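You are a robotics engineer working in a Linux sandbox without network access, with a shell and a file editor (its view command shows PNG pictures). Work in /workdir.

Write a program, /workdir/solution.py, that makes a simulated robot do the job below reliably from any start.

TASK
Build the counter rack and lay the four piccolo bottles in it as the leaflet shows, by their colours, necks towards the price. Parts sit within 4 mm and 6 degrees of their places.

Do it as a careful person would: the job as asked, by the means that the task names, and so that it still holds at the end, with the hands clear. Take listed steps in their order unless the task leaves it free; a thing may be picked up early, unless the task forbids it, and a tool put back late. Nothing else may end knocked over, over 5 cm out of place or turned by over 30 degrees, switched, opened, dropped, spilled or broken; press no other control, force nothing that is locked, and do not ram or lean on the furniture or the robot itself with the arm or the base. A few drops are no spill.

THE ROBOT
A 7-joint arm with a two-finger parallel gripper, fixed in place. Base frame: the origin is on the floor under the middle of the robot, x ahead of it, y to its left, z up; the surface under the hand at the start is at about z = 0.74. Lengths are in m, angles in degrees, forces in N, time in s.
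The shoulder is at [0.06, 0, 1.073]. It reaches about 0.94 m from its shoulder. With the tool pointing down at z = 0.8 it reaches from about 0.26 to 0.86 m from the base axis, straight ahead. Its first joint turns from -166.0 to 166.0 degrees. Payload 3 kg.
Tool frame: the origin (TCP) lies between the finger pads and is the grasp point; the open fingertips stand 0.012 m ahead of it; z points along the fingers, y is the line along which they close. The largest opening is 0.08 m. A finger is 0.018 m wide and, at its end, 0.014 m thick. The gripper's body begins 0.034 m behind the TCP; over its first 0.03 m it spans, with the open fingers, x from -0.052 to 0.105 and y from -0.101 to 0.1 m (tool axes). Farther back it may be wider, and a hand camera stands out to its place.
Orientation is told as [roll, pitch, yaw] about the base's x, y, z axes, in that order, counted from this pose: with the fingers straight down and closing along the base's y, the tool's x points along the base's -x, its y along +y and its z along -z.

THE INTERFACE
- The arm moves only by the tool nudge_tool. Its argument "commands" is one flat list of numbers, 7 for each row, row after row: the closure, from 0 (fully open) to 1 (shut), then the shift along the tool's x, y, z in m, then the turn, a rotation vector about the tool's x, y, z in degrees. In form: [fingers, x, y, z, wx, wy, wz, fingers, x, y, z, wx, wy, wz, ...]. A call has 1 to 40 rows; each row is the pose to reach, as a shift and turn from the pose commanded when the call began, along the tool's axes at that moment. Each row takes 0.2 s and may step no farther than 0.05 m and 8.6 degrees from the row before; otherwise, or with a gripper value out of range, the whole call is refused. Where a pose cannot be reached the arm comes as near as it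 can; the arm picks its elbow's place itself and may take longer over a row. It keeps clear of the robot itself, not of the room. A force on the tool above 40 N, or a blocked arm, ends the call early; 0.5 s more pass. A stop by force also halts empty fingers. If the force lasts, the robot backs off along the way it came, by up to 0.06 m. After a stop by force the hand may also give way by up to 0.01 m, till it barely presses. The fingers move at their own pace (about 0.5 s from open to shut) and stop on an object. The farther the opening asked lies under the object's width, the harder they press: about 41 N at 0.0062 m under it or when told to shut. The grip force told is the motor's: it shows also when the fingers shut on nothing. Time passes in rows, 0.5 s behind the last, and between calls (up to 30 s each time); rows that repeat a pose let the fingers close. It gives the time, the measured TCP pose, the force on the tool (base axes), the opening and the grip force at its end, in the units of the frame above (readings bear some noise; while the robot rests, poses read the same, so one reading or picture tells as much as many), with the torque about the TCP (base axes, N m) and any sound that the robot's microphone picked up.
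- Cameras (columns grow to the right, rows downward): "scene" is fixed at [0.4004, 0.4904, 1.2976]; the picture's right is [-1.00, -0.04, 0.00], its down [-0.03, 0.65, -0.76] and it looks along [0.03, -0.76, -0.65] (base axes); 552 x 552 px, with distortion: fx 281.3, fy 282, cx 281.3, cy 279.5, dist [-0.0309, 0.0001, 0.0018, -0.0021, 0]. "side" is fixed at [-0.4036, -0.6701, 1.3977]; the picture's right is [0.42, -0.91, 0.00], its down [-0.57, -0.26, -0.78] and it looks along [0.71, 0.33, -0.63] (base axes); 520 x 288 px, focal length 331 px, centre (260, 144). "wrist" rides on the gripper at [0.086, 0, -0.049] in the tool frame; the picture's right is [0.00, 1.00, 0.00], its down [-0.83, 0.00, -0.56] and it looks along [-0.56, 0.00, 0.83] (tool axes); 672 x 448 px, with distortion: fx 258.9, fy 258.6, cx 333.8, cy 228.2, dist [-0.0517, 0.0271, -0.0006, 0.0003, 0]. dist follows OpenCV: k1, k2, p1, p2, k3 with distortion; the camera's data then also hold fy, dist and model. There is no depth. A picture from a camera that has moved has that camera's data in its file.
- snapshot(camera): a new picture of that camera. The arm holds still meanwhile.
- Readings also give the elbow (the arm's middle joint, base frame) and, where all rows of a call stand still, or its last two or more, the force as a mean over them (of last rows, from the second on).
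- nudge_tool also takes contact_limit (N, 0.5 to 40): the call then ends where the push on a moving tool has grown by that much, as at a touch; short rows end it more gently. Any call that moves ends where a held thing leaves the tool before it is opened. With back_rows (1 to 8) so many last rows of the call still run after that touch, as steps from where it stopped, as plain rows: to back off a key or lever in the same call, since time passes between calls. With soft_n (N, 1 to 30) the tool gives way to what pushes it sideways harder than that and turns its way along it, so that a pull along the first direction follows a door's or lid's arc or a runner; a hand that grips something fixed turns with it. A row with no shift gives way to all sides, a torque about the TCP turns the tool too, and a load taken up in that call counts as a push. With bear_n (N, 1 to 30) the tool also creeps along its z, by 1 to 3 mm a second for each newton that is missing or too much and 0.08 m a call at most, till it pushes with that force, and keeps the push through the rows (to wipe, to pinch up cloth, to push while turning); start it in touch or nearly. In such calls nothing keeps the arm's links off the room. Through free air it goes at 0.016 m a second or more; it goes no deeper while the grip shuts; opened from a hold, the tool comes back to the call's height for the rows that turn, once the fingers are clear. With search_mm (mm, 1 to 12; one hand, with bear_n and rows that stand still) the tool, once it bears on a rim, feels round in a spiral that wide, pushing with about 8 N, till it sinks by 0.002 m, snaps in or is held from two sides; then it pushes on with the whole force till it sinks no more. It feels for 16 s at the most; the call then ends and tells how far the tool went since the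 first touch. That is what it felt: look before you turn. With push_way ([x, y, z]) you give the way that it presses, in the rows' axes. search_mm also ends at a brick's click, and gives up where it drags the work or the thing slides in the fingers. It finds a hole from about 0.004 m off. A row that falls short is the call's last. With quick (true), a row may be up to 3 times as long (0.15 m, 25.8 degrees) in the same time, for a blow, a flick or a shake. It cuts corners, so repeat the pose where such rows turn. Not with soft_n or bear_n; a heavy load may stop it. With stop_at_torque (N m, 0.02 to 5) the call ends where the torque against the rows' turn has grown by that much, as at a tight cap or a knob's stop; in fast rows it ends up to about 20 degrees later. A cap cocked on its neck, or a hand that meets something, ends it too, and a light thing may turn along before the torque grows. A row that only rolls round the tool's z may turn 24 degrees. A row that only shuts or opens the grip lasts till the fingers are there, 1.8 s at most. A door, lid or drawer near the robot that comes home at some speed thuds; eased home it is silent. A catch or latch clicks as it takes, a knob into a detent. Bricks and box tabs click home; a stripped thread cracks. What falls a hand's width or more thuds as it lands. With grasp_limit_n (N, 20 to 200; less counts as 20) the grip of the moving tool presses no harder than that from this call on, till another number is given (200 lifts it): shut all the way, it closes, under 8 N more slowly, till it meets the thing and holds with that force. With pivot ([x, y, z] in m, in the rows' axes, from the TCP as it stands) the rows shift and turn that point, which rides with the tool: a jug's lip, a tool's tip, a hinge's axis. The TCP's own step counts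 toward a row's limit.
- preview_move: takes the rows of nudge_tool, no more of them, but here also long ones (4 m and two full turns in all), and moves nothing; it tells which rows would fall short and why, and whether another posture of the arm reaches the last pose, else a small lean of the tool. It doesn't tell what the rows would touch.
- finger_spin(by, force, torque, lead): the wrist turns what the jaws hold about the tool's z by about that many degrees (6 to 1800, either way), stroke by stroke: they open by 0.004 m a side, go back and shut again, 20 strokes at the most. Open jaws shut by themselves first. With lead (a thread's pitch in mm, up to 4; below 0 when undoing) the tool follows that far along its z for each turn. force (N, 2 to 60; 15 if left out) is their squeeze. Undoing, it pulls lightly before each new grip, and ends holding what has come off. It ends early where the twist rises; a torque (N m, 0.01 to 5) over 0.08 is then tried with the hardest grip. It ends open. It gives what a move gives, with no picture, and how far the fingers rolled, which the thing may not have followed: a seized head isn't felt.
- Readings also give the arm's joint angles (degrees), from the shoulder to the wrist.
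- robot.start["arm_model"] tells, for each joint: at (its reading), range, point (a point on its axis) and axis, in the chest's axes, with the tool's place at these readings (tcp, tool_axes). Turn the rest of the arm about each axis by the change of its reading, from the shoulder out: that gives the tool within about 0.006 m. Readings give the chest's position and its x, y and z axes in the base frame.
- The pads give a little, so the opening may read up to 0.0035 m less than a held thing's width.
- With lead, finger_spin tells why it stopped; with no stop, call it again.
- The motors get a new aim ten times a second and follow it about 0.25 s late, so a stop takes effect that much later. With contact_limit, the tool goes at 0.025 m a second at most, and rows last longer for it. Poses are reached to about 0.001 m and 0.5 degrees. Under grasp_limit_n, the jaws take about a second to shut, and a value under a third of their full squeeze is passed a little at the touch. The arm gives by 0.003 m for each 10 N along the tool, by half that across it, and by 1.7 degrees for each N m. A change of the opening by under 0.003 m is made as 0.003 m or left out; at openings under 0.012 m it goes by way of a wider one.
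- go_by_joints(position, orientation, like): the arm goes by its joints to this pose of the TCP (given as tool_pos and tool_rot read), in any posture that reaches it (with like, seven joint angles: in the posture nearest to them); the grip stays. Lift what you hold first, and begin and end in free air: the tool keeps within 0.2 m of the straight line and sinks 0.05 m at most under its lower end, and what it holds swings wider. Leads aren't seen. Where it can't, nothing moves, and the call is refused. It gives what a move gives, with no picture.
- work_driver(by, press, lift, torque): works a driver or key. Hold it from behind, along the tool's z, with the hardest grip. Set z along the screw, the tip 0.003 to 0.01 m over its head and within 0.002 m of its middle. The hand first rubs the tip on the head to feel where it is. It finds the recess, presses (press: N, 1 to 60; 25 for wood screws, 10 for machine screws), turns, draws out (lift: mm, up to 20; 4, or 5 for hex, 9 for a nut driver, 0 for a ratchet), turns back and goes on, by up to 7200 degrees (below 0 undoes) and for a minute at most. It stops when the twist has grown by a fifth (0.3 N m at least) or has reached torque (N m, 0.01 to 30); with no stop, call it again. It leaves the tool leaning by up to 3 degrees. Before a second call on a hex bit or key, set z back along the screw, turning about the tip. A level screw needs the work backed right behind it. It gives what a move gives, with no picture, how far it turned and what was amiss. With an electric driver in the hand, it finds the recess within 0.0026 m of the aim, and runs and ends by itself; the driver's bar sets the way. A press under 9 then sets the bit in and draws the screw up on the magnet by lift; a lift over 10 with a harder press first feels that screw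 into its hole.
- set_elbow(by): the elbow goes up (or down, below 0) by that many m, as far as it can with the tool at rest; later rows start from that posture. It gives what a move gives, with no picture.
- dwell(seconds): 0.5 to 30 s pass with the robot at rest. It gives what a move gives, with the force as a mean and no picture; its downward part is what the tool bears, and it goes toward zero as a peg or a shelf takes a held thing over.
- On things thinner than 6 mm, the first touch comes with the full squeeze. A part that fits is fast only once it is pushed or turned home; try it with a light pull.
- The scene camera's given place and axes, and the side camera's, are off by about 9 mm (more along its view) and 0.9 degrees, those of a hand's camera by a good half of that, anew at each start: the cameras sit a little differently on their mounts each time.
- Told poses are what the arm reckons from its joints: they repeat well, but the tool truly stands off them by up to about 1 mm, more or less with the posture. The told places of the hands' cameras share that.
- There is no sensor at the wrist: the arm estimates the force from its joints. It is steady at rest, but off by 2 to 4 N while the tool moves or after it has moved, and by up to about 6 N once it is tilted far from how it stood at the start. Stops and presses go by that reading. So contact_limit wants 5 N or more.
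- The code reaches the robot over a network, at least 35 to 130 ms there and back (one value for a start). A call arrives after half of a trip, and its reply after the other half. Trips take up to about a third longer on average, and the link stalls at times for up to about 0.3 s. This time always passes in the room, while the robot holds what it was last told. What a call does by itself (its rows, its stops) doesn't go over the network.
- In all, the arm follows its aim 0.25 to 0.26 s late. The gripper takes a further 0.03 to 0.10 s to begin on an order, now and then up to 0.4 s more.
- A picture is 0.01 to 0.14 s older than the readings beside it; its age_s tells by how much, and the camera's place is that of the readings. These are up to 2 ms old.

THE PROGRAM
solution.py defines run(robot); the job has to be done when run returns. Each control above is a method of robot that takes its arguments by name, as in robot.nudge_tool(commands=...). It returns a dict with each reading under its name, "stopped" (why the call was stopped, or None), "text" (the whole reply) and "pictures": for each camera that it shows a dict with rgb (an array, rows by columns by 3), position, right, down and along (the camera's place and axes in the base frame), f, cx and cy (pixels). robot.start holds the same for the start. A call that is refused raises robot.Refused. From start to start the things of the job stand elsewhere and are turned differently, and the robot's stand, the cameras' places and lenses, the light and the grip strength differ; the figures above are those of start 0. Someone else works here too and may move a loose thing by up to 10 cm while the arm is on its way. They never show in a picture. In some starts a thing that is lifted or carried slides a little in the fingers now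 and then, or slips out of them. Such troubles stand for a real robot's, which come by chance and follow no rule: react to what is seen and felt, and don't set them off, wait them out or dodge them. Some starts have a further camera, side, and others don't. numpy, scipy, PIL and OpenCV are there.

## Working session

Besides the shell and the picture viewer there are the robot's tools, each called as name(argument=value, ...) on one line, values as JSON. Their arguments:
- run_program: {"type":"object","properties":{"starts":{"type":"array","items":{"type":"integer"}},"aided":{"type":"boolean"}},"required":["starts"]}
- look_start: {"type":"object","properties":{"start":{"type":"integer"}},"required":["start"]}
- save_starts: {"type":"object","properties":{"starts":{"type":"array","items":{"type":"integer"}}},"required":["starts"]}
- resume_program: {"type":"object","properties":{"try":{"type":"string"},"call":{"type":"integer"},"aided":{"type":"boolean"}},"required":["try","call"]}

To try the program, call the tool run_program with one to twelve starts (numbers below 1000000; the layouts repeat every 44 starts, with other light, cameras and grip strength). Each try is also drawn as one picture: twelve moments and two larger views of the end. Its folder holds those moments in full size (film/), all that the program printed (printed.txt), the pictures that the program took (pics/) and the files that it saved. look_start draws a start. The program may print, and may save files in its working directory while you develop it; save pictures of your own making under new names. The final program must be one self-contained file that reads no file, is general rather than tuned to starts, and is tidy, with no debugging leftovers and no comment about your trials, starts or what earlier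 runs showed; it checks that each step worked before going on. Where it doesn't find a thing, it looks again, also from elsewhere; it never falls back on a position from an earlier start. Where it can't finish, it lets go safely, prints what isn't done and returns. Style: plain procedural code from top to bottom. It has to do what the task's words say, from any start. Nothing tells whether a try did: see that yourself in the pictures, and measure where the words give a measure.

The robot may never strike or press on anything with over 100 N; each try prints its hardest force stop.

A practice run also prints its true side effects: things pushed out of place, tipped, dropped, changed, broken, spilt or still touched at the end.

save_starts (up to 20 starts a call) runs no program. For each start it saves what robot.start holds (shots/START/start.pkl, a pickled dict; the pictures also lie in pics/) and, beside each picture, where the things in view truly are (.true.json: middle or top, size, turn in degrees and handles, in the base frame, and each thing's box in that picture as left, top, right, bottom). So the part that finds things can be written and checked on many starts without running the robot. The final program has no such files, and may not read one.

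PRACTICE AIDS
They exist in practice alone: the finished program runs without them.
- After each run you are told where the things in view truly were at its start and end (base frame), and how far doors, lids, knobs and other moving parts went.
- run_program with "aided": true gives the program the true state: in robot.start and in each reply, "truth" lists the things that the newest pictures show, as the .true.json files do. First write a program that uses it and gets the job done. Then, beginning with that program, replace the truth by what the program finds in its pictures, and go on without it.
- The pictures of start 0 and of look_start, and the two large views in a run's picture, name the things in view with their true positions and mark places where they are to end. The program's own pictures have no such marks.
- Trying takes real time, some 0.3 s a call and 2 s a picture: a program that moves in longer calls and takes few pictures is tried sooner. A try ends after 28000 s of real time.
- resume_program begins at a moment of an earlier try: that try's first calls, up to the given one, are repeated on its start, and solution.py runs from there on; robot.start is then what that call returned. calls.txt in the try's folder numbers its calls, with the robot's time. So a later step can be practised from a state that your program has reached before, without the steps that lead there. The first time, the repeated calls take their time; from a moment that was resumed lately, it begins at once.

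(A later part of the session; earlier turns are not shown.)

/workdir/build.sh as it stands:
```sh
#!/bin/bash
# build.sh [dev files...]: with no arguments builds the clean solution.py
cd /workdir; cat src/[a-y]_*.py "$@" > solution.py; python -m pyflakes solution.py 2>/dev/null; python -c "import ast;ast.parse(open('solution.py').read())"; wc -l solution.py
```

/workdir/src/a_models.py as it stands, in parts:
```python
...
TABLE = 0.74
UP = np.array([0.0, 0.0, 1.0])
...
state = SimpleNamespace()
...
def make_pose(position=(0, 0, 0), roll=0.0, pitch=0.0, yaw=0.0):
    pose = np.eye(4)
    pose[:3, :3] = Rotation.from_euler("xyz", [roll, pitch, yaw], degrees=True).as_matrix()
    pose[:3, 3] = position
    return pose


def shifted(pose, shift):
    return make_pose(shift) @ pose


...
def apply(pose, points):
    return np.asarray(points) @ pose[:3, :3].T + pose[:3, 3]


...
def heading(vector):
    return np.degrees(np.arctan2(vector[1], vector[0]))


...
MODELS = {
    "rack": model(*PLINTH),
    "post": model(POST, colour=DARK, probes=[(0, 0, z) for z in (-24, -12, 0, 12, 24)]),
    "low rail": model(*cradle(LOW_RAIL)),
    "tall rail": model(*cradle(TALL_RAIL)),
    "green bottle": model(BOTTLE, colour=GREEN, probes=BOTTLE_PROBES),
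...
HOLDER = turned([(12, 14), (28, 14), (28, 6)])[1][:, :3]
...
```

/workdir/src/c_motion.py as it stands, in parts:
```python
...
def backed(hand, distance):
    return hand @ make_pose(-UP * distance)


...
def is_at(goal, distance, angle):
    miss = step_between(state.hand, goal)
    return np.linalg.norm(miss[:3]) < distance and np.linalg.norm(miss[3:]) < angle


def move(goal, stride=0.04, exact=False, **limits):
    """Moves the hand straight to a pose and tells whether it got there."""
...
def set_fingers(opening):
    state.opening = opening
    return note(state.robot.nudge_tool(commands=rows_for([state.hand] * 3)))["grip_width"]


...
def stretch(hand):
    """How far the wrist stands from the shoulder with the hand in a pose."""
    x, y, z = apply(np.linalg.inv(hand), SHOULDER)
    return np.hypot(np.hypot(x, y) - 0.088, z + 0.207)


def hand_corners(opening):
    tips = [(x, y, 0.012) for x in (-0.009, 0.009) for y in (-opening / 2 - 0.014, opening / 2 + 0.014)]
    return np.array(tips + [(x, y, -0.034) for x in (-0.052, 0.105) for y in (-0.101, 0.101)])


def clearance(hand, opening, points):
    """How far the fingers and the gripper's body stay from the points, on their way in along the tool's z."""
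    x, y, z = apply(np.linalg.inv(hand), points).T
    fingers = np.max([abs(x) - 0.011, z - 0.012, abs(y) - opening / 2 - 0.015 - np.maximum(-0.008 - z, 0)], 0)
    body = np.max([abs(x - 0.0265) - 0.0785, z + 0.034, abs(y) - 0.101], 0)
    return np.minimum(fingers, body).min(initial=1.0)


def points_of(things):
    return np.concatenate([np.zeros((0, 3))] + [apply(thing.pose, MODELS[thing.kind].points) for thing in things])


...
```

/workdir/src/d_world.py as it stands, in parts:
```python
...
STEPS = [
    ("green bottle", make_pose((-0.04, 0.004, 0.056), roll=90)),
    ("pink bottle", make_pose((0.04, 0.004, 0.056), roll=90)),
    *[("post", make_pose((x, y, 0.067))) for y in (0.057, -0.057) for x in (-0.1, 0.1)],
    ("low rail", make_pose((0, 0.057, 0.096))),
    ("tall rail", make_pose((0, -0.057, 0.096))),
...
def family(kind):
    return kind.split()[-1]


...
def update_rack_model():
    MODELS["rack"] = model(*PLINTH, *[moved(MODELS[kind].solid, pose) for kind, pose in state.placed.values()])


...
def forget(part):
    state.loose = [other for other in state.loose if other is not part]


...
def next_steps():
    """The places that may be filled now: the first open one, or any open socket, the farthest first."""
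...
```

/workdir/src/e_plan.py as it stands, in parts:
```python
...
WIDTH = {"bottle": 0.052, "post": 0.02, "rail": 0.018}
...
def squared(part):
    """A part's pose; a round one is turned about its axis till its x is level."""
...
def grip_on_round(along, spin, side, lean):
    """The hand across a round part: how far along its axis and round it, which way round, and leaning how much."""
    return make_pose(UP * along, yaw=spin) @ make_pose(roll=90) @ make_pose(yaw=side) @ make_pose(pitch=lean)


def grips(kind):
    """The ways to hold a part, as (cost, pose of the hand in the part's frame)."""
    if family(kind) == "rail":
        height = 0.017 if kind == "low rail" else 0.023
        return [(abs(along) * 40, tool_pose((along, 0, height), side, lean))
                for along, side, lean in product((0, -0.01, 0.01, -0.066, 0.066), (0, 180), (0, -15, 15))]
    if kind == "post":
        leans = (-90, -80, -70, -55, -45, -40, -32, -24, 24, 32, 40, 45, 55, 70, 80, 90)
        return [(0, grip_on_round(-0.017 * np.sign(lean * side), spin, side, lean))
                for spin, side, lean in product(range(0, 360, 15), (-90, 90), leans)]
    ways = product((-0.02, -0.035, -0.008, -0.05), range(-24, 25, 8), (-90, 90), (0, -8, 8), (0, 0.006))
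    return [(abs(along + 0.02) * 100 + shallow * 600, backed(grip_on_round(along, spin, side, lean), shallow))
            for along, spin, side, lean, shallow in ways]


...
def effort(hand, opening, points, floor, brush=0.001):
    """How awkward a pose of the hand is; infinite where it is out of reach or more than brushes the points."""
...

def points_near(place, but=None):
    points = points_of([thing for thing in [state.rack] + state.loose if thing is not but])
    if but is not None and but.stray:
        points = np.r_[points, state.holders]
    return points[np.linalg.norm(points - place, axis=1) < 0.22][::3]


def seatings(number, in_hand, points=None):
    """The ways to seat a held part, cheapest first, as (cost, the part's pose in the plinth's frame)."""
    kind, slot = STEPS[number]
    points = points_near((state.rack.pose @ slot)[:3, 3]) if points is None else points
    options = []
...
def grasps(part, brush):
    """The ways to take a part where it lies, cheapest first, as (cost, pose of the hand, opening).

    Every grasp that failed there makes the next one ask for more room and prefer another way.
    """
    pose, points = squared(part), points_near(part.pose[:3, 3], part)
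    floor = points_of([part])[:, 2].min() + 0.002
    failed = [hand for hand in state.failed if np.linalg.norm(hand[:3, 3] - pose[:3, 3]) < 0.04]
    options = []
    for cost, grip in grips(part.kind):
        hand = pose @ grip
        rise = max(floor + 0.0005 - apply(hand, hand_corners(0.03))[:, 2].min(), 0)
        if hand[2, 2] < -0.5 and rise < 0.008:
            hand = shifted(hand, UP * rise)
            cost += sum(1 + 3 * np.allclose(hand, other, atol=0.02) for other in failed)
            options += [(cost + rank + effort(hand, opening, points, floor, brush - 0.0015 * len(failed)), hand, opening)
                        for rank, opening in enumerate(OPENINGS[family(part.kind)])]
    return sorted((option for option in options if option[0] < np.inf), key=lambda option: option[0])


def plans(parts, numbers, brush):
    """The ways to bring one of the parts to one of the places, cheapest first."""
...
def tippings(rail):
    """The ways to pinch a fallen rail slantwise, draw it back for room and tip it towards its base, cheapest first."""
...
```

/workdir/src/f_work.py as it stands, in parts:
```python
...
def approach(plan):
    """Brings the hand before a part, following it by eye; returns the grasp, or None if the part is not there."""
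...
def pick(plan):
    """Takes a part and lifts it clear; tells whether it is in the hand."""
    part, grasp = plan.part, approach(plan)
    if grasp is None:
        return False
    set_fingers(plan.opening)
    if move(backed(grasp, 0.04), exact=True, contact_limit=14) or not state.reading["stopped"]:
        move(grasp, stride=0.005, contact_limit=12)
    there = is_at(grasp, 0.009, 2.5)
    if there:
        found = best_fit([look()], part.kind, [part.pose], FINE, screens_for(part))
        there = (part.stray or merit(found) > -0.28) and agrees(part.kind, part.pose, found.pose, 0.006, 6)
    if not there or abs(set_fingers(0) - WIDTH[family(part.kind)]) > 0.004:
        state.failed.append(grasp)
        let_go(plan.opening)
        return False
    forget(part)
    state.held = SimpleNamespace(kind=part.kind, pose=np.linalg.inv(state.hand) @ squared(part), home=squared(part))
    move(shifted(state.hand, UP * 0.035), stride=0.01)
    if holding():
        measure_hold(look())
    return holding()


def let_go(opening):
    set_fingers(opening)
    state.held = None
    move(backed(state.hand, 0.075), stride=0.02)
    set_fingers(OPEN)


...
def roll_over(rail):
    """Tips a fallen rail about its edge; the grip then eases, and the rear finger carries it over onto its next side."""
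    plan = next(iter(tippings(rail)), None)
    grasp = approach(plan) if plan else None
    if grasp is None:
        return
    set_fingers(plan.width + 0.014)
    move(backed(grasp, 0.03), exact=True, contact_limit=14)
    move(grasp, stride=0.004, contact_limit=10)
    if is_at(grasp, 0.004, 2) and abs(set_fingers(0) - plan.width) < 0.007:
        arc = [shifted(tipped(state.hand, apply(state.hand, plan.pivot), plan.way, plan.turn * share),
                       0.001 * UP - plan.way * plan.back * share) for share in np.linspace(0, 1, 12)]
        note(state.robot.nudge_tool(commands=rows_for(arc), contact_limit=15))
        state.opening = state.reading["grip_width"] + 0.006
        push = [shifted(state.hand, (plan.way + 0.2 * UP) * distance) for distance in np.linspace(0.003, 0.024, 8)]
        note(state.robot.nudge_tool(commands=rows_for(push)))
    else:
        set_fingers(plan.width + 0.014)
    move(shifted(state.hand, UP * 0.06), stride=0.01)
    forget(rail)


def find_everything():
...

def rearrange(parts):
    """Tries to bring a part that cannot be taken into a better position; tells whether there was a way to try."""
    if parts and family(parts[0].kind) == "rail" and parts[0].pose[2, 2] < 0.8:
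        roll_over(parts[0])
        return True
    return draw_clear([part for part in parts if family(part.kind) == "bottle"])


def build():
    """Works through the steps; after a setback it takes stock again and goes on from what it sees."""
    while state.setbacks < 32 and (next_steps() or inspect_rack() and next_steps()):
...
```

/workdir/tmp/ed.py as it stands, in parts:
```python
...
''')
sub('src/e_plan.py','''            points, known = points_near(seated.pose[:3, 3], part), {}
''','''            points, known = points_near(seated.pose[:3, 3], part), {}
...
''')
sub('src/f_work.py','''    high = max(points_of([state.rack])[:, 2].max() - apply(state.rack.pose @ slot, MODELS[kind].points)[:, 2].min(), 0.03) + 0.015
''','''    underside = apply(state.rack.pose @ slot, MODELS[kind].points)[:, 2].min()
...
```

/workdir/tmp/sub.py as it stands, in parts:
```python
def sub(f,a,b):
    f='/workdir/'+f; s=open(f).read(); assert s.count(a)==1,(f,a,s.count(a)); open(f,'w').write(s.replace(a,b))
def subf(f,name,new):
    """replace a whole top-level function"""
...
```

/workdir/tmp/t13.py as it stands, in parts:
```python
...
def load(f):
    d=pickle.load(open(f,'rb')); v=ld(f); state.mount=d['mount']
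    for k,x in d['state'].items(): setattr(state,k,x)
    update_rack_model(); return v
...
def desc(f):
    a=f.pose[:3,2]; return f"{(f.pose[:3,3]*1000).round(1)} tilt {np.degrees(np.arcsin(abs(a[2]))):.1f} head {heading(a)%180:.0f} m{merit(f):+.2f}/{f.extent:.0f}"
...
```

```bash
cd /workdir && cat tmp/show.py; cat tmp/devhook.py; cat tmp/h.py; cat tmp/t18.py; cat tmp/mkrestore.py tmp/restore.py; cat tmp/drop.py tmp/cfg.py
```

```text
import sys,cv2,numpy as np,pickle,glob
out=sys.argv[1]; nc=int(sys.argv[2]); sc=float(sys.argv[3]); ims=[]
for a in sys.argv[4:]:
    f=glob.glob(a+'*.pkl')[0]; im=pickle.load(open(f,'rb'))['pictures']['wrist']['rgb'][:,:,::-1]
    im=cv2.resize(im,None,fx=sc,fy=sc,interpolation=cv2.INTER_AREA if sc<1 else cv2.INTER_CUBIC); cv2.putText(im,f[5:-4],(3,14),0,.45,(0,255,255),1); ims.append(im)
while len(ims)%nc: ims.append(ims[0]*0)
cv2.imwrite(out,np.vstack([np.hstack(ims[i:i+nc]) for i in range(0,len(ims),nc)]))


import pickle as _pickle, time as _time
_log=open('log.txt','w',buffering=1); _dev=SimpleNamespace(seen=[],n=0,truth=None,calls=0,depth=0)
np.set_printoptions(suppress=True,linewidth=250,precision=2)
def log(*a): print(' '*_dev.depth,*a,file=_log)
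def _ps(p): return f"({' '.join(f'{x*1000:.1f}' for x in p[:3,3])} | {' '.join(f'{x:.1f}' for x in Rotation.from_matrix(p[:3,:3]).as_euler('xyz',degrees=True))})"
def _s(x):
    if isinstance(x,np.ndarray): return _ps(x) if x.shape==(4,4) else str(x)
    if isinstance(x,SimpleNamespace):
        if hasattr(x,'light'): return 'view'
        if not hasattr(x,'kind') and not hasattr(x,'number'): return 'opt'
        if hasattr(x,'number'): return f'plan {x.cost:.1f} #{x.number} o{x.opening} {_s(x.part)} inhand{_ps(x.in_hand)}'
        return f"{x.kind}{_ps(x.pose)}"+(f' m{merit(x):+.2f}/{x.extent:.0f}' +'s'*getattr(x,'stray',0) if hasattr(x,'support') else '')
    if isinstance(x,(list,tuple)): return '['+', '.join(_s(y) for y in x[:3])+(f' ..{len(x)}]' if len(x)>3 else ']')
    return str(x)
class _Spy:
    def __init__(s,r): s.r=r; s.start=r.start; s.Refused=r.Refused
    def __getattr__(s,name):
        def call(**kw):
            _dev.calls+=1
            r=getattr(s.r,name)(**kw)
            if r.get('truth'): _dev.truth=r['truth']
            if name=='snapshot' and r.get('truth'): _watch(r['truth'])
            if name=='snapshot':
                _dev.n+=1
                d={'pictures':r['pictures'],'truth':r.get('truth'),'lens':state.lens,'mount':state.mount,'last':{k:v for k,v in state.reading.items() if k not in('pictures','arm_model')},
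                   'state':{k:getattr(state,k,None) for k in('rack','held','placed','loose','refuted','failed')}}
                _pickle.dump(d,open(f'{_dev.n:03d}.pkl','wb')); log(f'[{_dev.calls}] pic',_dev.n)
            elif name=='preview_move': log(f'[{_dev.calls}] preview',r['text'])
            else:
                extra=[l for l in r['text'].split('\n') if l.split(':')[0] not in r and not l.startswith('stops so')]
                log(f'[{_dev.calls}] t',r['t'],len(kw.get('commands',[]))//7,{k:v for k,v in kw.items() if k!='commands'} or '',r['tool_pos'],r['tool_rot'],'F',r['wrist_force'],'w',r['grip_width'],'q',[round(q) for q in r['joint angles']],('STOP '+r['stopped']) if r['stopped'] else '',extra or '')
            return r
        return call
def _trace(name,enter=True,after=None):
    f=globals().get(name)
    if f is None: return
    def g(*a,**k):
        if enter: log('>',name,*[_s(x) for x in a])
        _dev.depth+=1; t=_time.process_time()
        try: r=f(*a,**k)
        finally: _dev.depth-=1
        log('<',name,_s(r),f'cpu{_time.process_time()-t:.1f}' if enter else '',after(a,r) if after else '')
        return r
    globals()[name]=g
def _hold(a,r): return _ps(state.held.pose)
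for _n in ('find_rack','pick','place','put_back','lower_into','roll_over','draw_clear','inspect_rack','check_place'): _trace(_n)
_trace('calibrate_on_rack',after=lambda a,r:(state.mount*[1e3,1e3,1e3,1,1,1],_ps(state.rack.pose)))
_trace('survey',after=lambda a,r:''.join('\n      '+_s(x) for x in state.loose))
for _n in ('best_fit','plans','line_up'): _trace(_n,False)
_trace('measure_hold',False,_hold)
_run=run
def run(robot):
    _dev.seen+=robot.start.get('truth') or []
    try: _run(_Spy(robot))
    finally:
        for n,(k,p) in sorted(state.placed.items()): log('placed',n,k,_ps(p))
        print('placed',len(state.placed),'pics',_dev.n,'cpu',round(_time.process_time()),_verdict())
def _verdict():
    T=_dev.truth or []; P=[t for t in T if 'plinth' in t['name']]
    if not P: return ''
    R=np.linalg.inv(make_pose(np.array(P[0]['centre'])-[0,0,.027],yaw=P[0]['yaw'])); out=[]
    for k,p in STEPS:
        c=p[:3,3]+UP*{'low rail':.013,'tall rail':.019}.get(k,0)
        out.append(min([np.linalg.norm(apply(R,t['centre'])-c) for t in T if family(k) in t['name']]+[.099]))
    return 'err '+' '.join(f'{e*1000:.0f}' for e in out)
def _watch(T):
    for t in T:
        if not any(k in t['name'] for k in('rack','cradle','piccolo','parts board','leaflet')): continue
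        same=[o for o in _dev.seen if o['name']==t['name']]
        d=min([np.linalg.norm(np.subtract(o['centre'],t['centre'])) for o in same]+[9])
        if d>.003 and np.linalg.norm(state.hand[:3,3]-t['centre'])>(.045 if state.held else 0): log('TRUTH',t['name'],t['centre'],t['yaw'],t['tilt'],f'{d*1000:.0f}')
        if d>.003: _dev.seen.append(t)
import sys,glob,pickle,time,types,os
import numpy as np,cv2
S=types.ModuleType('S')
exec(compile(''.join(open(f).read() for f in sorted(glob.glob('/workdir/src/[a-y]_*.py'))),'S','exec'),S.__dict__)
globals().update({k:v for k,v in S.__dict__.items() if not k.startswith('__')})
def hand_from(pic):
    A=np.array([pic['right'],pic['down'],pic['along']]).T; B=np.array([[0,1,0],[-.8269,0,-.5623],[-.5623,0,.8269]]).T
    H=np.eye(4); H[:3,:3]=Rotation.from_matrix(A@B.T).as_matrix(); H[:3,3]=pic['position']-H[:3,:3]@[.0849,0.0006,-.0492]; return H
def ld(f):
    r=pickle.load(open(glob.glob(f+'*.pkl' if not f.endswith('.pkl') else f)[0],'rb')); pic=r['pictures']['wrist']; L=r.get('last')
    H=make_pose(L['tool_pos'],*L['tool_rot'])@FINGERS_DOWN if L else hand_from(pic)
    state.lens=r['lens'] if 'lens' in r else np.linalg.inv(H)@told_pose(pic); v=make_view(pic,H,L['grip_width'] if L else .08); v.rgb=pic['rgb']; v.name=f
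    v.truth=[t for t in (r.get('truth') or (L or {}).get('truth') or []) if any(k in t['name'] for k in('rack','cradle','piccolo'))]
    return v
def true_things(v):
    out=[]; b=iter(['green','pink','pink','green'])
    for t in v.truth:
        c=np.array(t['centre']); n=t['name']
        if 'plinth' in n: k,p='rack',make_pose(c-[0,0,.027],yaw=t['yaw'])
        elif 'post' in n: k,p='post',make_pose(c)
        elif 'rail' in n: k=n.replace('cradle ',''); p=make_pose(c-[0,0,t['size'][2]/2],yaw=t['yaw'])
        else: k,p=next(b)+' bottle',make_pose(c,pitch=90,yaw=t['yaw']-90)
        out.append(SimpleNamespace(kind=k,pose=p,tilt=t['tilt']))
    return out
def draw(v,things,sc=2,screens=(),im=None):
    if im is None: im=cv2.resize(v.rgb[:,:,::-1],None,fx=sc,fy=sc,interpolation=cv2.INTER_CUBIC)
    for t in things:
        p,n,w=outline(v,t.kind,t.pose,list(screens)+faces_of([o for o in things if o is not t]))
        for q in project(v,apply(t.pose,p)): cv2.circle(im,tuple(int(x) for x in np.rint(((q+.5)*sc-.5)*8)),5,(255,255,0),-1,cv2.LINE_AA,3)
    return im
np.set_printoptions(suppress=True,linewidth=200,precision=3)
state.mount=np.zeros(6)
from t13 import *
ims=[]
for r,n in (('038_start90',71),('031_start25',54)):
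    v=load(f'runs/{r}/012.pkl'); H=np.concatenate([HOLDER+[*p.pose[:2,3],TABLE] for p in state.loose if p.kind=='post'])
    v=load(f'runs/{r}/{n:03d}.pkl'); state.holders=H
    p=min([p for p in state.loose if p.kind=='post'],key=lambda p:p.pose[1,3])
    q=project(v,p.pose[:3,3]).astype(int); print(desc(p),q)
    im=cv2.copyMakeBorder(v.rgb[:,:,::-1],100,100,100,100,0)[q[1]+20:q[1]+180,q[0]:q[0]+200]; ims.append(cv2.resize(im,None,fx=3,fy=3,interpolation=cv2.INTER_CUBIC))
cv2.imwrite('tmp/a.png',np.hstack(ims))
import sys,pickle
d=pickle.load(open(sys.argv[1],'rb')); st=d['state']
for x in st['loose']+[st['rack']]:
    if hasattr(x,'matches'): del x.matches
st['refuted']=[]; st['failed']=[]
open('/workdir/tmp/rest_data.py','w').write('\nRESTORE="'+pickle.dumps({k:d[k] for k in('mount','lens','state')}).hex()+'"\n')


_find=find_everything
def find_everything():
    import glob
    d=_pickle.loads(bytes.fromhex(RESTORE)); state.mount,state.lens=d['mount'],d['lens']
    for k,x in d['state'].items(): setattr(state,k,x)
    state.failed=[]; state.refuted=[]; state.opening=min(state.reading['grip_width'],OPEN)
    update_rack_model(); survey(); return True
_run2=run
def run(robot):
    robot.start.setdefault('pictures',{})['wrist']=robot.snapshot(camera='wrist')['pictures']['wrist']; _run2(robot)


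_rng=np.random.default_rng(SEED); _dropped=set(); _pick=pick
def pick(plan):
    ok=_pick(plan)
    if ok and plan.number in DROP and plan.number not in _dropped:
        _dropped.add(plan.number); fam=family(state.held.kind)
        to=(state.rack.pose[:3,3]-state.hand[:3,3])*[1,1,0]
        up=_rng.uniform(*UPS); share=_rng.uniform(*SHARE)
        move(shifted(state.hand,UP*up))
        if share>0.15:
            top=points_of([state.rack])[:,2].max()+.045+up/2
            rise_to(top); move(shifted(state.hand,to*share))
        else: move(shifted(state.hand,to*share+np.r_[_rng.normal(size=2)*.006,0]))
        if fam=="rail": move(shifted(state.hand,UP*.04)); move(state.hand@make_pose(roll=_rng.choice([-1,1])*_rng.uniform(*ROLL)))
        log('DROP',plan.number,round(up,3),round(share,2))
        set_fingers(.062 if fam=='bottle' else OPEN); state.held=None
        return False
    return ok

SEED=int(time.time()*1000)%100000 if (time:=__import__('time')) else 0
DROP={1,3,7,9}; UPS=(.0,.03); SHARE=(0,.01); ROLL=(0,3)
FPICK={0,1,3,6,7,8}; FPLACE={0,1,4,6,9}
```

```bash
cd /workdir && python tmp/show.py tmp/v.png 3 0.8 runs/039_start98/pics/{104,108,116,118,120,124,127,131,204} 2>&1 | tail -3; ls runs/039_start98/pics | grep png | tr '\n' ' '
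```

```text
    f=glob.glob(a+'*.pkl')[0]; im=pickle.load(open(f,'rb'))['pictures']['wrist']['rgb'][:,:,::-1]
      ~~~~~~~~~~~~~~~~~~~~^^^
IndexError: list index out of range
000_scene.png 000_side.png 000_wrist.png 003_wrist.png 006_wrist.png 008_wrist.png 011_wrist.png 015_wrist.png 019_wrist.png 022_wrist.png 025_wrist.png 029_wrist.png 036_wrist.png 040_wrist.png 045_wrist.png 048_wrist.png 058_wrist.png 063_wrist.png 070_wrist.png 074_wrist.png 079_wrist.png 082_wrist.png 092_wrist.png 097_wrist.png 104_wrist.png 108_wrist.png 116_wrist.png 118_wrist.png 120_wrist.png 124_wrist.png 127_wrist.png 131_wrist.png 138_wrist.png 141_wrist.png 146_wrist.png 149_wrist.png 158_wrist.png 163_wrist.png 169_wrist.png 172_wrist.png 177_wrist.png 181_wrist.png 190_wrist.png 195_wrist.png 201_wrist.png 204_wrist.png 209_wrist.png 213_wrist.png 219_wrist.png 225_wrist.png 227_wrist.png 230_wrist.png 232_wrist.png 235_wrist.png 238_wrist.png 240_wrist.png 244_wrist.png 246_wrist.png 249_wrist.png 251_wrist.png 253_wrist.png 257_wrist.png 259_wrist.png 262_wrist.png 264_wrist.png 268_wrist.png 270_wrist.png 272_wrist.png 276_wrist.png 278_wrist.png 281_wrist.png 283_wrist.png 287_wrist.png 290_wrist.png 292_wrist.png 295_wrist.png 298_wrist.png 300_wrist.png 303_wrist.png 307_wrist.png 309_wrist.png 312_wrist.png 315_wrist.png 317_wrist.png 320_wrist.png 
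```

```bash
cd /workdir && cat > tmp/showp.py <<'E'
import sys,cv2,numpy as np
out=sys.argv[1]; nc=int(sys.argv[2]); sc=float(sys.argv[3]); run=sys.argv[4]; ims=[]
for a in sys.argv[5:]:
    im=cv2.imread(f'{run}/pics/{int(a):03d}_wrist.png')
    im=cv2.resize(im,None,fx=sc,fy=sc,interpolation=cv2.INTER_AREA if sc<1 else cv2.INTER_CUBIC); cv2.putText(im,a,(3,14),0,.5,(0,255,255),1); ims.append(im)
while len(ims)%nc: ims.append(ims[0]*0)
cv2.imwrite(out,np.vstack([np.hstack(ims[i:i+nc]) for i in range(0,len(ims),nc)]))
E
python tmp/showp.py tmp/v.png 3 0.8 runs/039_start98 104 108 116 118 120 124 127 131 213; cat tmp/t13.py; cat runs/039_start98/pics/116_wrist.json | head -c 600
```

```text
from h import *
from h import S
def load(f):
    d=pickle.load(open(f,'rb')); v=ld(f); state.mount=d['mount']
    for k,x in d['state'].items(): setattr(state,k,x)
    update_rack_model(); return v
def tru(v,near):
    t=min(v.truth,key=lambda t:np.linalg.norm(np.subtract(t['centre'],near))); return t
def desc(f):
    a=f.pose[:3,2]; return f"{(f.pose[:3,3]*1000).round(1)} tilt {np.degrees(np.arcsin(abs(a[2]))):.1f} head {heading(a)%180:.0f} m{merit(f):+.2f}/{f.extent:.0f}"
def along_sight(view,pose):
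    z=unit(pose[:3,3]-camera(view)[:3,3]); x=unit(np.cross(z,UP+[.01,0,0])); A=np.eye(4); A[:3,:3]=np.c_[x,np.cross(z,x),z]; return A
if __name__=='__main__':
  for r,ns,pose,near in(('013_start55',range(58,66),make_pose((.6627,.2364,.7562),90,0,79),57),('013_start56',range(52,60),make_pose((.6306,.3971,.7545),90,0,147),51),('013_start56',range(52,60),make_pose((.7228,.2617,.7568),90,0,144),None),('013_start57',range(56,66),make_pose((.5747,.2639,.7804),90,0,43),55),('013_start57',range(56,66),make_pose((.5628,.4174,.7558),90,0,35),None)):
    vs=[load(f'runs/{r}/{n:03d}.pkl') for n in ns]; P=SimpleNamespace(kind='post',pose=pose)
    vs=[v for v in vs if v.hand[2,3]>1.05 and in_plain_view(v,P)]
    print(r,len(vs),tru(vs[0],pose[:3,3]))
    f=fit(vs[:1],'post',pose,ROUGH); print('  one',desc(f))
    for k in(2,3,4):
        t=time.time(); g=fit(vs[:k],'post',f.pose,(.0015,.0015,.012,12,12,2),axes=along_sight(vs[0],f.pose)); print('  ',k,desc(g),round(time.time()-t,2))
    if near:
        v=load(f'runs/{r}/{near:03d}.pkl'); print('   near',desc(locate(v,g)))
{"position": [0.5773, 0.2723, 1.1585], "right": [-0.4256, 0.9049, 0.0023], "down": [0.8772, 0.412, 0.2467], "along": [0.2223, 0.107, -0.9691], "f": 258.9, "cx": 333.8, "cy": 228.2, "fy": 258.6, "dist": [-0.0517, 0.0271, -0.0006, 0.0003, 0], "model": "radial", "age_s": 0.02}
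```

View /workdir/tmp/v.png

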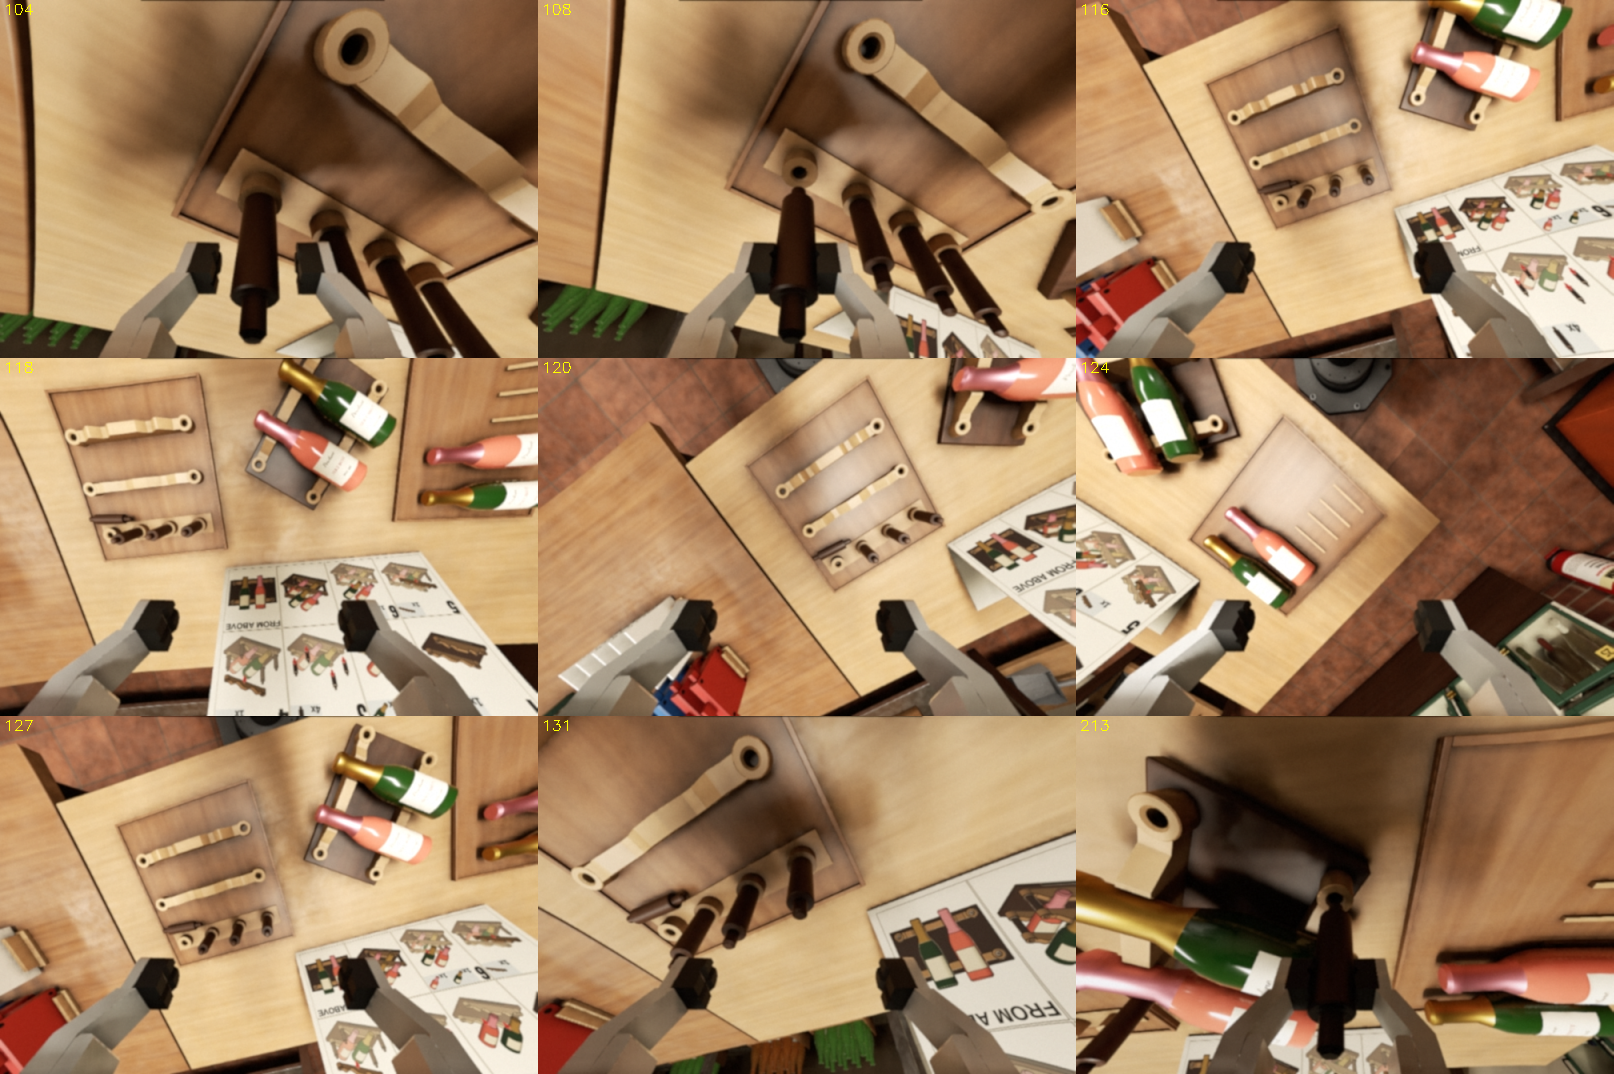

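```bash
cd /workdir && cp solution.py tmp/solution_v039.py && cp -r src tmp/src_v039 && ./build.sh tmp/devhook.py; cat tmp/dg.sh tmp/sub.py
```

```text
1362 solution.py
#!/bin/bash
# digest of a run with mishaps
for d in "$@"; do echo "== $d"; grep -E 'DROP|left the tool|> pick.*[0-9]s inhand|< (pick|place|lower_into|measure_hold) False|line_up None|roll_over|^      [a-z].*[0-9]s$|TRUTH.* (8[0-9]|9[0-9]|1[0-7][0-9]|[2-7][0-9]) [0-9]+$|plans \[\]|passed its limit|blocked|put_back|search_mm|find_rack' $d/log.txt | grep -v 'TRUTH piccolo.* 90 [0-9]*$' | sed -E 's/ q \[[^]]*\]//; s/ cpu[0-9.]+//; s/\] t .*STOP stopped in row [0-9]+:/]/; s/\] t .*search_mm.*/] search/' | cut -c1-125 | uniq | head -${N:-40}; done
def sub(f,a,b):
    f='/workdir/'+f; s=open(f).read(); assert s.count(a)==1,(f,a,s.count(a)); open(f,'w').write(s.replace(a,b))
def subf(f,name,new):
    """replace a whole top-level function"""
    import re
    f='/workdir/'+f; s=open(f).read()
    m=re.search(r'^def '+name+r'\(.*?(?=^\S|\Z)',s[0:],re.S|re.M) 
    i=s.index('def '+name+'(') if s.startswith('def '+name+'(') else s.index('\ndef '+name+'(')+1
    m=re.search(r'\n\n\n(?=\S)',s[i:]); j=i+m.start()+1 if m else len(s)
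    open(f,'w').write(s[:i]+new.strip('\n')+'\n'+s[j:])
```

run_program(starts=[98], aided=true)

```text
start 98: the program ran to its end; ended at 494 s after 317 calls; force stops 0; side effects: none; picture: runs/040_start98/film.png
truly, at the start (base frame, m): rack plinth middle [0.366, 0.414, 0.767], turned 10.0 degrees; rack post middle [0.635, 0.353, 0.798], turned -45.0 degrees; rack post middle [0.677, 0.311, 0.798], turned -45.0 degrees; rack post middle [0.72, 0.268, 0.798], turned -45.0 degrees; rack post middle [0.763, 0.226, 0.798], turned -45.0 degrees; low cradle rail middle [0.636, 0.225, 0.762], turned -45.0 degrees; tall cradle rail middle [0.572, 0.161, 0.768], turned -45.0 degrees; piccolo bottle middle [0.149, 0.626, 0.775], turned 41.0 degrees; piccolo bottle middle [0.093, 0.578, 0.775], turned 41.0 degrees; piccolo bottle middle [0.204, 0.675, 0.775], turned 41.0 degrees; piccolo bottle middle [0.259, 0.724, 0.775], turned 41.0 degrees; parts board middle [0.176, 0.648, 0.747], turned -49.0 degrees; leaflet middle [0.605, 0.666, 0.873], turned -46.0 degrees
truly, at the end (base frame, m): rack plinth middle [0.366, 0.414, 0.767], turned 10.0 degrees; rack post middle [0.455, 0.487, 0.807], turned -21.0 degrees; rack post middle [0.474, 0.375, 0.807], turned -2.0 degrees; rack post middle [0.258, 0.453, 0.807], turned -12.0 degrees; rack post middle [0.277, 0.341, 0.807], turned -8.0 degrees; low cradle rail middle [0.357, 0.47, 0.849], turned 10.0 degrees; tall cradle rail middle [0.376, 0.358, 0.855], turned 10.0 degrees; piccolo bottle middle [0.326, 0.411, 0.796], turned 10.0 degrees; piccolo bottle middle [0.404, 0.426, 0.796], turned 10.0 degrees; piccolo bottle middle [0.326, 0.412, 0.876], turned 10.0 degrees; piccolo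 bottle middle [0.405, 0.425, 0.876], turned 10.0 degrees; leaflet middle [0.605, 0.666, 0.873], turned -46.0 degrees; parts board middle [0.629, 0.218, 0.754], turned -45.0 degrees
placed 10 pics 76 cpu 66 err 0 1 0 1 1 0 1 0 1 0
```

```bash
cd /workdir/tmp && grep -E 'left the tool|TRUTH rack post' ../runs/040_start98/log.txt | cut -c1-200 | head; cat > e1.py <<'E'
from sub import *
sub('src/e_plan.py','''def grips(kind):
    """The ways to hold a part, as (cost, pose of the hand in the part's frame)."""
''','''def grips(part):
    """The ways to hold a part, as (cost, pose of the hand in the part's frame)."""
    kind = part.kind
''')
sub('src/e_plan.py','''        return [(0, grip_on_round(-0.017 * np.sign(lean * side), spin, side, lean))
                for spin, side, lean in product(range(0, 360, 15), (-90, 90), leans)]
''','''        heights = (0.017, 0.009, 0.025, 0.002, 0.03) if part.stray else (0.017,)
        return [(abs(height - 0.017) * 200, grip_on_round(-height * np.sign(lean * side), spin, side, lean))
                for height, spin, side, lean in product(heights, range(0, 360, 15), (-90, 90), leans)]
''')
sub('src/e_plan.py','for cost, grip in grips(part.kind):','for cost, grip in grips(part):')
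subf('src/e_plan.py','drags','''
def drags(part):
    """The ways to draw a bottle by its neck, or a standing rail, away from what lies against it, best first."""
    pose, points, own = squared(part), points_near(part.pose[:3, 3], part), points_of([part])[::8]
    others, floor, options = KDTree(np.r_[points, [UP * 2]]), own[:, 2].min() + 0.002, []
    if family(part.kind) == "bottle":
        length, body, width = pose[:3, 2], MODELS[part.kind].points[::8, 2] < 0, 0.026
        handles = [grip_on_round(*way, 0) for way in product((0.052, 0.066), (0, -16, 16), (-90, 90))]
    elif family(part.kind) == "rail" and pose[2, 2] > 0.8:
        length, body, width = pose[:3, 0], slice(None), WIDTH["rail"]
        handles = [grip for _, grip in grips(part)]
    else:
        return []
    from_rack = pose[:3, 3] - state.rack.pose[:3, 3]
    for aside, ahead in product((0, -0.03, 0.03, -0.055, 0.055), (0, 0.04, 0.09, 0.13, -0.04)):
        shift = (np.cross(UP, length) * aside + length * ahead) * [1, 1, 0]
        gaps = np.array([others.query(own + shift * share + 0.006 * UP)[0] for share in np.linspace(0, 1, 7)])
        gain = min(gaps[-1, body].min(), 0.025) - gaps[0, body].min()
        outwards = np.linalg.norm(from_rack + shift) - np.linalg.norm(from_rack)
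        if gain < 0.004 or gaps.min() < min(gaps[0].min() - 0.001, 0.004):
            continue
        for handle in handles:
            cost = sum(effort(shifted(pose @ handle, shift * share), width + 0.009, points, floor) for share in (0, 1))
            cost += 20 * np.linalg.norm(shift) + 40 * max(outwards, 0) - 500 * gain
            options.append(SimpleNamespace(cost=cost, part=part, shift=shift, width=width, in_hand=np.linalg.inv(handle)))
    return sorted((option for option in options if option.cost < np.inf), key=lambda option: option.cost)
''')
subf('src/f_work.py','draw_clear','''
def draw_clear(parts):
    """Draws one of the parts away from what it lies against; tells whether there was a way to try."""
    plan = min((option for part in parts for option in drags(part)), key=lambda option: option.cost, default=None)
    grasp = approach(plan) if plan else None
    if grasp is None:
        return plan is not None
    set_fingers(plan.width + 0.009)
    if move(grasp, stride=0.005, contact_limit=12) and abs(set_fingers(0) - plan.width) < 0.004:
        raised = shifted(state.hand, 0.008 * UP)
        move(raised, stride=0.004)
        move(shifted(raised, plan.shift), stride=0.005, contact_limit=12)
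        plan.part.pose = shifted(plan.part.pose, state.hand[:3, 3] - raised[:3, 3])
        move(shifted(state.hand, -0.008 * UP), stride=0.002, contact_limit=8)
    let_go(plan.width + 0.009)
    return True
''')
sub('src/f_work.py','''    """Tips a fallen rail about its edge; the grip then eases, and the rear finger carries it over onto its next side."""
    plan = next(iter(tippings(rail)), None)
    grasp = approach(plan) if plan else None
    if grasp is None:
        return
''','''    """Tips a fallen rail about its edge, and tells whether there was a way to try.

    When it is half way over, the grip eases and the rear finger carries it on to its next side.
    """
    plan = next(iter(tippings(rail)), None)
    grasp = approach(plan) if plan else None
    if grasp is None:
        return plan is not None
''')
sub('src/f_work.py','''    move(shifted(state.hand, UP * 0.06), stride=0.01)
    forget(rail)
''','''    move(shifted(state.hand, UP * 0.06), stride=0.01)
    forget(rail)
    return True
''')
subf('src/f_work.py','rearrange','''
def rearrange(parts):
    """Gives a part that cannot be taken a better position or more room; tells whether there was a way to try."""
    if not parts:
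        return False
    if family(parts[0].kind) == "rail" and parts[0].pose[2, 2] < 0.8 and roll_over(parts[0]):
        return True
    wanted = KDTree(points_of(parts))
    return draw_clear([part for part in state.loose if wanted.query(points_of([part]))[0].min() < 0.02])
''')
sub('tmp/devhook.py',"for k in('rack','held','placed','loose','refuted','failed')","for k in('rack','held','placed','loose','refuted','failed','holders')")
E
python e1.py; cat > t20.py <<'E'
from t13 import *
def rep(p):
    nums=next_steps(); t=time.time(); pl=plans([p],nums,.001)
    print(desc(p),'plans',len(pl),[(round(x.cost,1),(x.in_hand[:3,3]*1000).round(0),x.opening) for x in pl[:2]],round(time.time()-t,1))
    w=KDTree(points_of([p]))
    for o in state.loose:
        g=w.query(points_of([o]))[0].min()
        if g<.02: print('   ',o.kind,round(g*1000),[(round(d.cost,1),(d.shift*1000).round(),np.linalg.inv(d.in_hand)[:3,3].round(3)) for d in drags(o)[:2]])
for r,n in (('038_start90',71),('031_start25',54)):
    v=load(f'runs/{r}/012.pkl'); H=np.concatenate([HOLDER+[*p.pose[:2,3],TABLE] for p in state.loose if p.kind=='post'])
    v=load(f'runs/{r}/{n:03d}.pkl'); state.holders=H; state.failed=[]
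    rep(min([p for p in state.loose if p.kind=='post'],key=lambda p:p.pose[1,3]))
v=load('runs/040_start98/012.pkl'); state.holders=np.concatenate([HOLDER+[*p.pose[:2,3],TABLE] for p in state.loose if p.kind=='post']); state.failed=[]
state.placed={n:STEPS[n] for n in (0,1,2,3,5)}; update_rack_model(); state.loose=[p for p in state.loose if 'rail' in p.kind]
for yaw in (40,45,50):
    p=SimpleNamespace(kind='post',pose=make_pose((.738,.208,.759),90,0,yaw),stray=True,support=.6,extent=50); state.loose.append(p); rep(p); state.loose.pop()
E
cd ..; export OMP_NUM_THREADS=1; python tmp/t20.py
```

```text
  TRUTH rack post [0.454, 0.487, 0.807] -21.0 0 22
  TRUTH rack post [0.474, 0.375, 0.807] -2.0 0 22
  TRUTH rack post [0.258, 0.453, 0.807] -12.0 0 22
  TRUTH rack post [0.276, 0.341, 0.807] -8.0 0 22
[675.5 155.5 759.8] tilt 0.2 head 134 m-0.01/147 plans 0 [] 0.3
    low rail 4 [(np.float64(-1.2), array([-46.,  20.,  -0.]), array([0.066, 0.   , 0.017])), (np.float64(-0.2), array([-46.,  20.,  -0.]), array([ 0.066, -0.   ,  0.017]))]
    post 0 []
[671.  123.3 760.1] tilt 0.4 head 128 m+0.02/149 plans 0 [] 0.6
    post 0 []
    low rail 6 []
[738. 208. 759.] tilt 0.0 head 130 m+0.03/50 plans 2 [(np.float64(17.1), array([-25.,  -0.,  19.]), 0.036), (np.float64(18.1), array([-25.,  -0.,  19.]), 0.028)] 0.3
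    post 0 []
[738. 208. 759.] tilt 0.0 head 135 m+0.03/50 plans 0 [] 0.3
    post 0 []
[738. 208. 759.] tilt 0.0 head 140 m+0.03/50 plans 0 [] 0.3
    post 0 []
```

```bash
cd /workdir/tmp && cat > e2.py <<'E'
from sub import *
subf('src/e_plan.py','points_near','''
def points_near(place, but=None):
    points = np.r_[points_of([thing for thing in [state.rack] + state.loose if thing is not but]), state.holders]
    return points[np.linalg.norm(points - place, axis=1) < 0.22][::3]


def off_floor(hand, floor):
    """A grasp, raised till the fingertips clear the floor, or None if that takes them off the part."""
    rise = max(floor + 0.0005 - apply(hand, hand_corners(0.03))[:, 2].min(), 0)
    return shifted(hand, UP * rise) if hand[2, 2] < -0.5 and rise < 0.008 else None
''')
sub('src/e_plan.py','''        hand = pose @ grip
        rise = max(floor + 0.0005 - apply(hand, hand_corners(0.03))[:, 2].min(), 0)
        if hand[2, 2] < -0.5 and rise < 0.008:
            hand = shifted(hand, UP * rise)
''','''        hand = off_floor(pose @ grip, floor)
        if hand is not None:
''')
subf('src/e_plan.py','drags','''
def handles(part):
    """Where a part may be pinched to draw it aside, as (pose of the hand in its frame, width there)."""
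    if family(part.kind) == "rail":
        return [(grip, WIDTH["rail"]) for _, grip in grips(part) if part.pose[2, 2] > 0.8]
    places = [(0.052, 0.026), (0.066, 0.026)]
    if part.kind == "post":
        places = [(along, WIDTH["post"]) for along in np.linspace(-0.03, 0.03, 7)] + [(-0.041, 0.01), (0.041, 0.01)]
    return [(grip_on_round(along, spin, side, 0), width)
            for (along, width), spin, side in product(places, (0, -16, 16), (-90, 90))]


def drags(part):
    """The ways to draw a part over the table to where its body has more room, best first."""
    pose, points, own = squared(part), points_near(part.pose[:3, 3], part), points_of([part])[::8]
    others, floor, options = KDTree(np.r_[points, [UP * 2]]), own[:, 2].min() + 0.002, []
    length, from_rack = pose[:3, 0 if family(part.kind) == "rail" else 2], pose[:3, 3] - state.rack.pose[:3, 3]
    body = MODELS[part.kind].points[::8, 2] < (0 if family(part.kind) == "bottle" else 1)
    hands = [(off_floor(pose @ handle, floor), width) for handle, width in handles(part)]
    hands = [(effort(hand, width + 0.009, points, floor), hand, width) for hand, width in hands if hand is not None]
    for aside, ahead in product((0, -0.017, 0.017, -0.03, 0.03, -0.055, 0.055), (0, 0.04, 0.09, 0.13, -0.04)):
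        shift = (np.cross(UP, length) * aside + length * ahead) * [1, 1, 0]
        gaps = np.array([others.query(own + shift * share + 0.006 * UP)[0] for share in np.linspace(0, 1, 7)])
        gain = min(gaps[-1, body].min(), 0.025) - gaps[0, body].min()
        outwards = np.linalg.norm(from_rack + shift) - np.linalg.norm(from_rack)
        if gain < 0.004 or gaps.min() < min(gaps[0].min() - 0.001, 0.004):
            continue
        for cost, hand, width in hands:
            cost += effort(shifted(hand, shift), width + 0.009, points, floor) - 500 * gain
            cost += 20 * np.linalg.norm(shift) + (40 * max(outwards, 0) if family(part.kind) == "bottle" else 60 * abs(ahead))
            options.append(SimpleNamespace(cost=cost, part=part, shift=shift, width=width, in_hand=np.linalg.inv(hand) @ pose))
    return sorted((option for option in options if option.cost < np.inf), key=lambda option: option.cost)
''')
sub('src/f_work.py','''    if move(grasp, stride=0.005, contact_limit=12) and abs(set_fingers(0) - plan.width) < 0.004:
        raised''','''    if move(backed(grasp, 0.04), exact=True, contact_limit=14) or not state.reading["stopped"]:
        move(grasp, stride=0.005, contact_limit=12)
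    if is_at(grasp, 0.006, 2.5) and abs(set_fingers(0) - plan.width) < 0.004:
        raised''')
E
python e2.py; cd ..; export OMP_NUM_THREADS=1; python tmp/t20.py; cat > tmp/t21.py <<'E'
from t13 import *
r,n='031_start25',54
v=load(f'runs/{r}/012.pkl'); H=np.concatenate([HOLDER+[*p.pose[:2,3],TABLE] for p in state.loose if p.kind=='post'])
v=load(f'runs/{r}/{n:03d}.pkl'); state.holders=H; state.failed=[]
for p in state.loose: print(p.kind,desc(p),p.stray,heading(p.pose[:3,0]))
R=[p for p in state.loose if p.kind=='low rail'][0]; P=min([p for p in state.loose if p.kind=='post'],key=lambda p:p.pose[1,3])
print(apply(np.linalg.inv(R.pose),P.pose[:3,3]))
pts=points_near(R.pose[:3,3],R)
for g,w in handles(R): print(g[:3,3],clearance(R.pose@g,w+.009,pts),effort(R.pose@g,w+.009,pts,.748),stretch(R.pose@g))
E
python tmp/t21.py
```

```text
[675.5 155.5 759.8] tilt 0.2 head 134 m-0.01/147 plans 0 [] 0.3
    low rail 4 [(np.float64(-2.5), array([-35.,  26.,  -0.]), array([0.066, 0.   , 0.017])), (np.float64(-1.8), array([-15.,  -8.,   0.]), array([0.066, 0.   , 0.017]))]
    post 0 [(np.float64(-5.8), array([22., 21., -0.]), array([-0.   ,  0.005,  0.041])), (np.float64(-4.8), array([22., 21., -0.]), array([0.   , 0.005, 0.041]))]
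[671.  123.3 760.1] tilt 0.4 head 128 m+0.02/149 plans 0 [] 0.5
    post 0 []
    low rail 6 []
[738. 208. 759.] tilt 0.0 head 130 m+0.03/50 plans 2 [(np.float64(17.1), array([-25.,  -0.,  19.]), 0.036), (np.float64(18.1), array([-25.,  -0.,  19.]), 0.028)] 0.3
    post 0 [(np.float64(-2.2), array([-13., -11.,   0.]), array([0.   , 0.004, 0.041])), (np.float64(-1.4), array([-13., -11.,   0.]), array([0.   , 0.004, 0.041]))]
[738. 208. 759.] tilt 0.0 head 135 m+0.03/50 plans 0 [] 0.3
    post 0 [(np.float64(-4.2), array([-12., -12.,   0.]), array([0.   , 0.004, 0.041])), (np.float64(-3.3), array([-12., -12.,   0.]), array([0.   , 0.004, 0.041]))]
[738. 208. 759.] tilt 0.0 head 140 m+0.03/50 plans 0 [] 0.3
    post 0 [(np.float64(-5.6), array([-11., -13.,   0.]), array([-0.   ,  0.004,  0.041])), (np.float64(-4.5), array([-11., -13.,   0.]), array([-0.   ,  0.004,  0.041]))]
post [622.5 326.1 754.8] tilt 7.4 head 106 m+0.08/51 True 15.745861811701172
green bottle [171.8 543.2 779.3] tilt 0.5 head 131 m+0.12/91 False 41.485262308833875
pink bottle [202.9 583.7 775.1] tilt 0.4 head 131 m+0.09/99 False 41.44242898236685
post [671.  123.3 760.1] tilt 0.4 head 128 m+0.02/149 True 37.737543316765255
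tall rail [594.4  85.9 747.4] tilt 89.6 head 157 m+0.08/213 False 136.6457617293885
low rail [638.  125.  746.4] tilt 87.6 head 21 m+0.06/160 False 127.99122238418514
[-0.022 -0.026  0.012]
[0.    0.    0.017] -0.01013619111705254 inf 0.5053258464389482
[0.    0.    0.017] -0.010429031081409273 inf 0.5296131170197221
[0.    0.    0.017] -0.009628940048702617 inf 0.48896375201747716
[0.    0.    0.017] -0.010136191117052485 inf 0.5053258464389481
[0.    0.    0.017] -0.009628940048702562 inf 0.48896375201747694
[0.    0.    0.017] -0.010429031081409162 inf 0.529613117019722
[-0.01   0.     0.017] -0.010470635625056929 inf 0.509642191407317
[-0.01   0.     0.017] -0.010342898256849562 inf 0.5346052397315352
[-0.01   0.     0.017] -0.010470635625056929 inf 0.4926154450387331
[-0.01   0.     0.017] -0.010470635625056818 inf 0.509642191407317
[-0.01   0.     0.017] -0.010470635625056929 inf 0.492615445038733
[-0.01   0.     0.017] -0.010342898256849618 inf 0.5346052397315351
[0.01  0.    0.017] -0.009141846191806014 inf 0.501147318629656
[0.01  0.    0.017] -0.009295697183836302 inf 0.5247460214932568
[0.01  0.    0.017] -0.009114625311059821 inf 0.4854620594474274
[0.01  0.    0.017] -0.009141846191805959 inf 0.5011473186296559
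[0.01  0.    0.017] -0.00911462531105971 inf 0.48546205944742726
[0.01  0.    0.017] -0.009295697183836386 inf 0.5247460214932568
[-0.066  0.     0.017] -0.00735351269766631 inf 0.5362235357447409
[-0.066  0.     0.017] -0.007596251802685 inf 0.5647313962973783
[-0.066  0.     0.017] -0.007166632986874283 inf 0.5157013180932383
[-0.066  0.     0.017] -0.007353512697666365 inf 0.5362235357447408
[-0.066  0.     0.017] -0.011782093751016048 inf 0.5157013180932383
[-0.066  0.     0.017] -0.007596251802684889 inf 0.5647313962973782
[0.066 0.    0.017] 0.008684324425234563 1.3533879864591913 0.48042925616523824
[0.066 0.    0.017] -0.013759342324778517 inf 0.4999437864570386
[0.066 0.    0.017] 0.012523253366610837 inf 0.4687540787488964
[0.066 0.    0.017] 0.008684324425234563 1.1363817462840107 0.48042925616523824
[0.066 0.    0.017] 0.008902729112872015 inf 0.4687540787488963
[0.066 0.    0.017] -0.0029514641859883783 inf 0.4999437864570387
```

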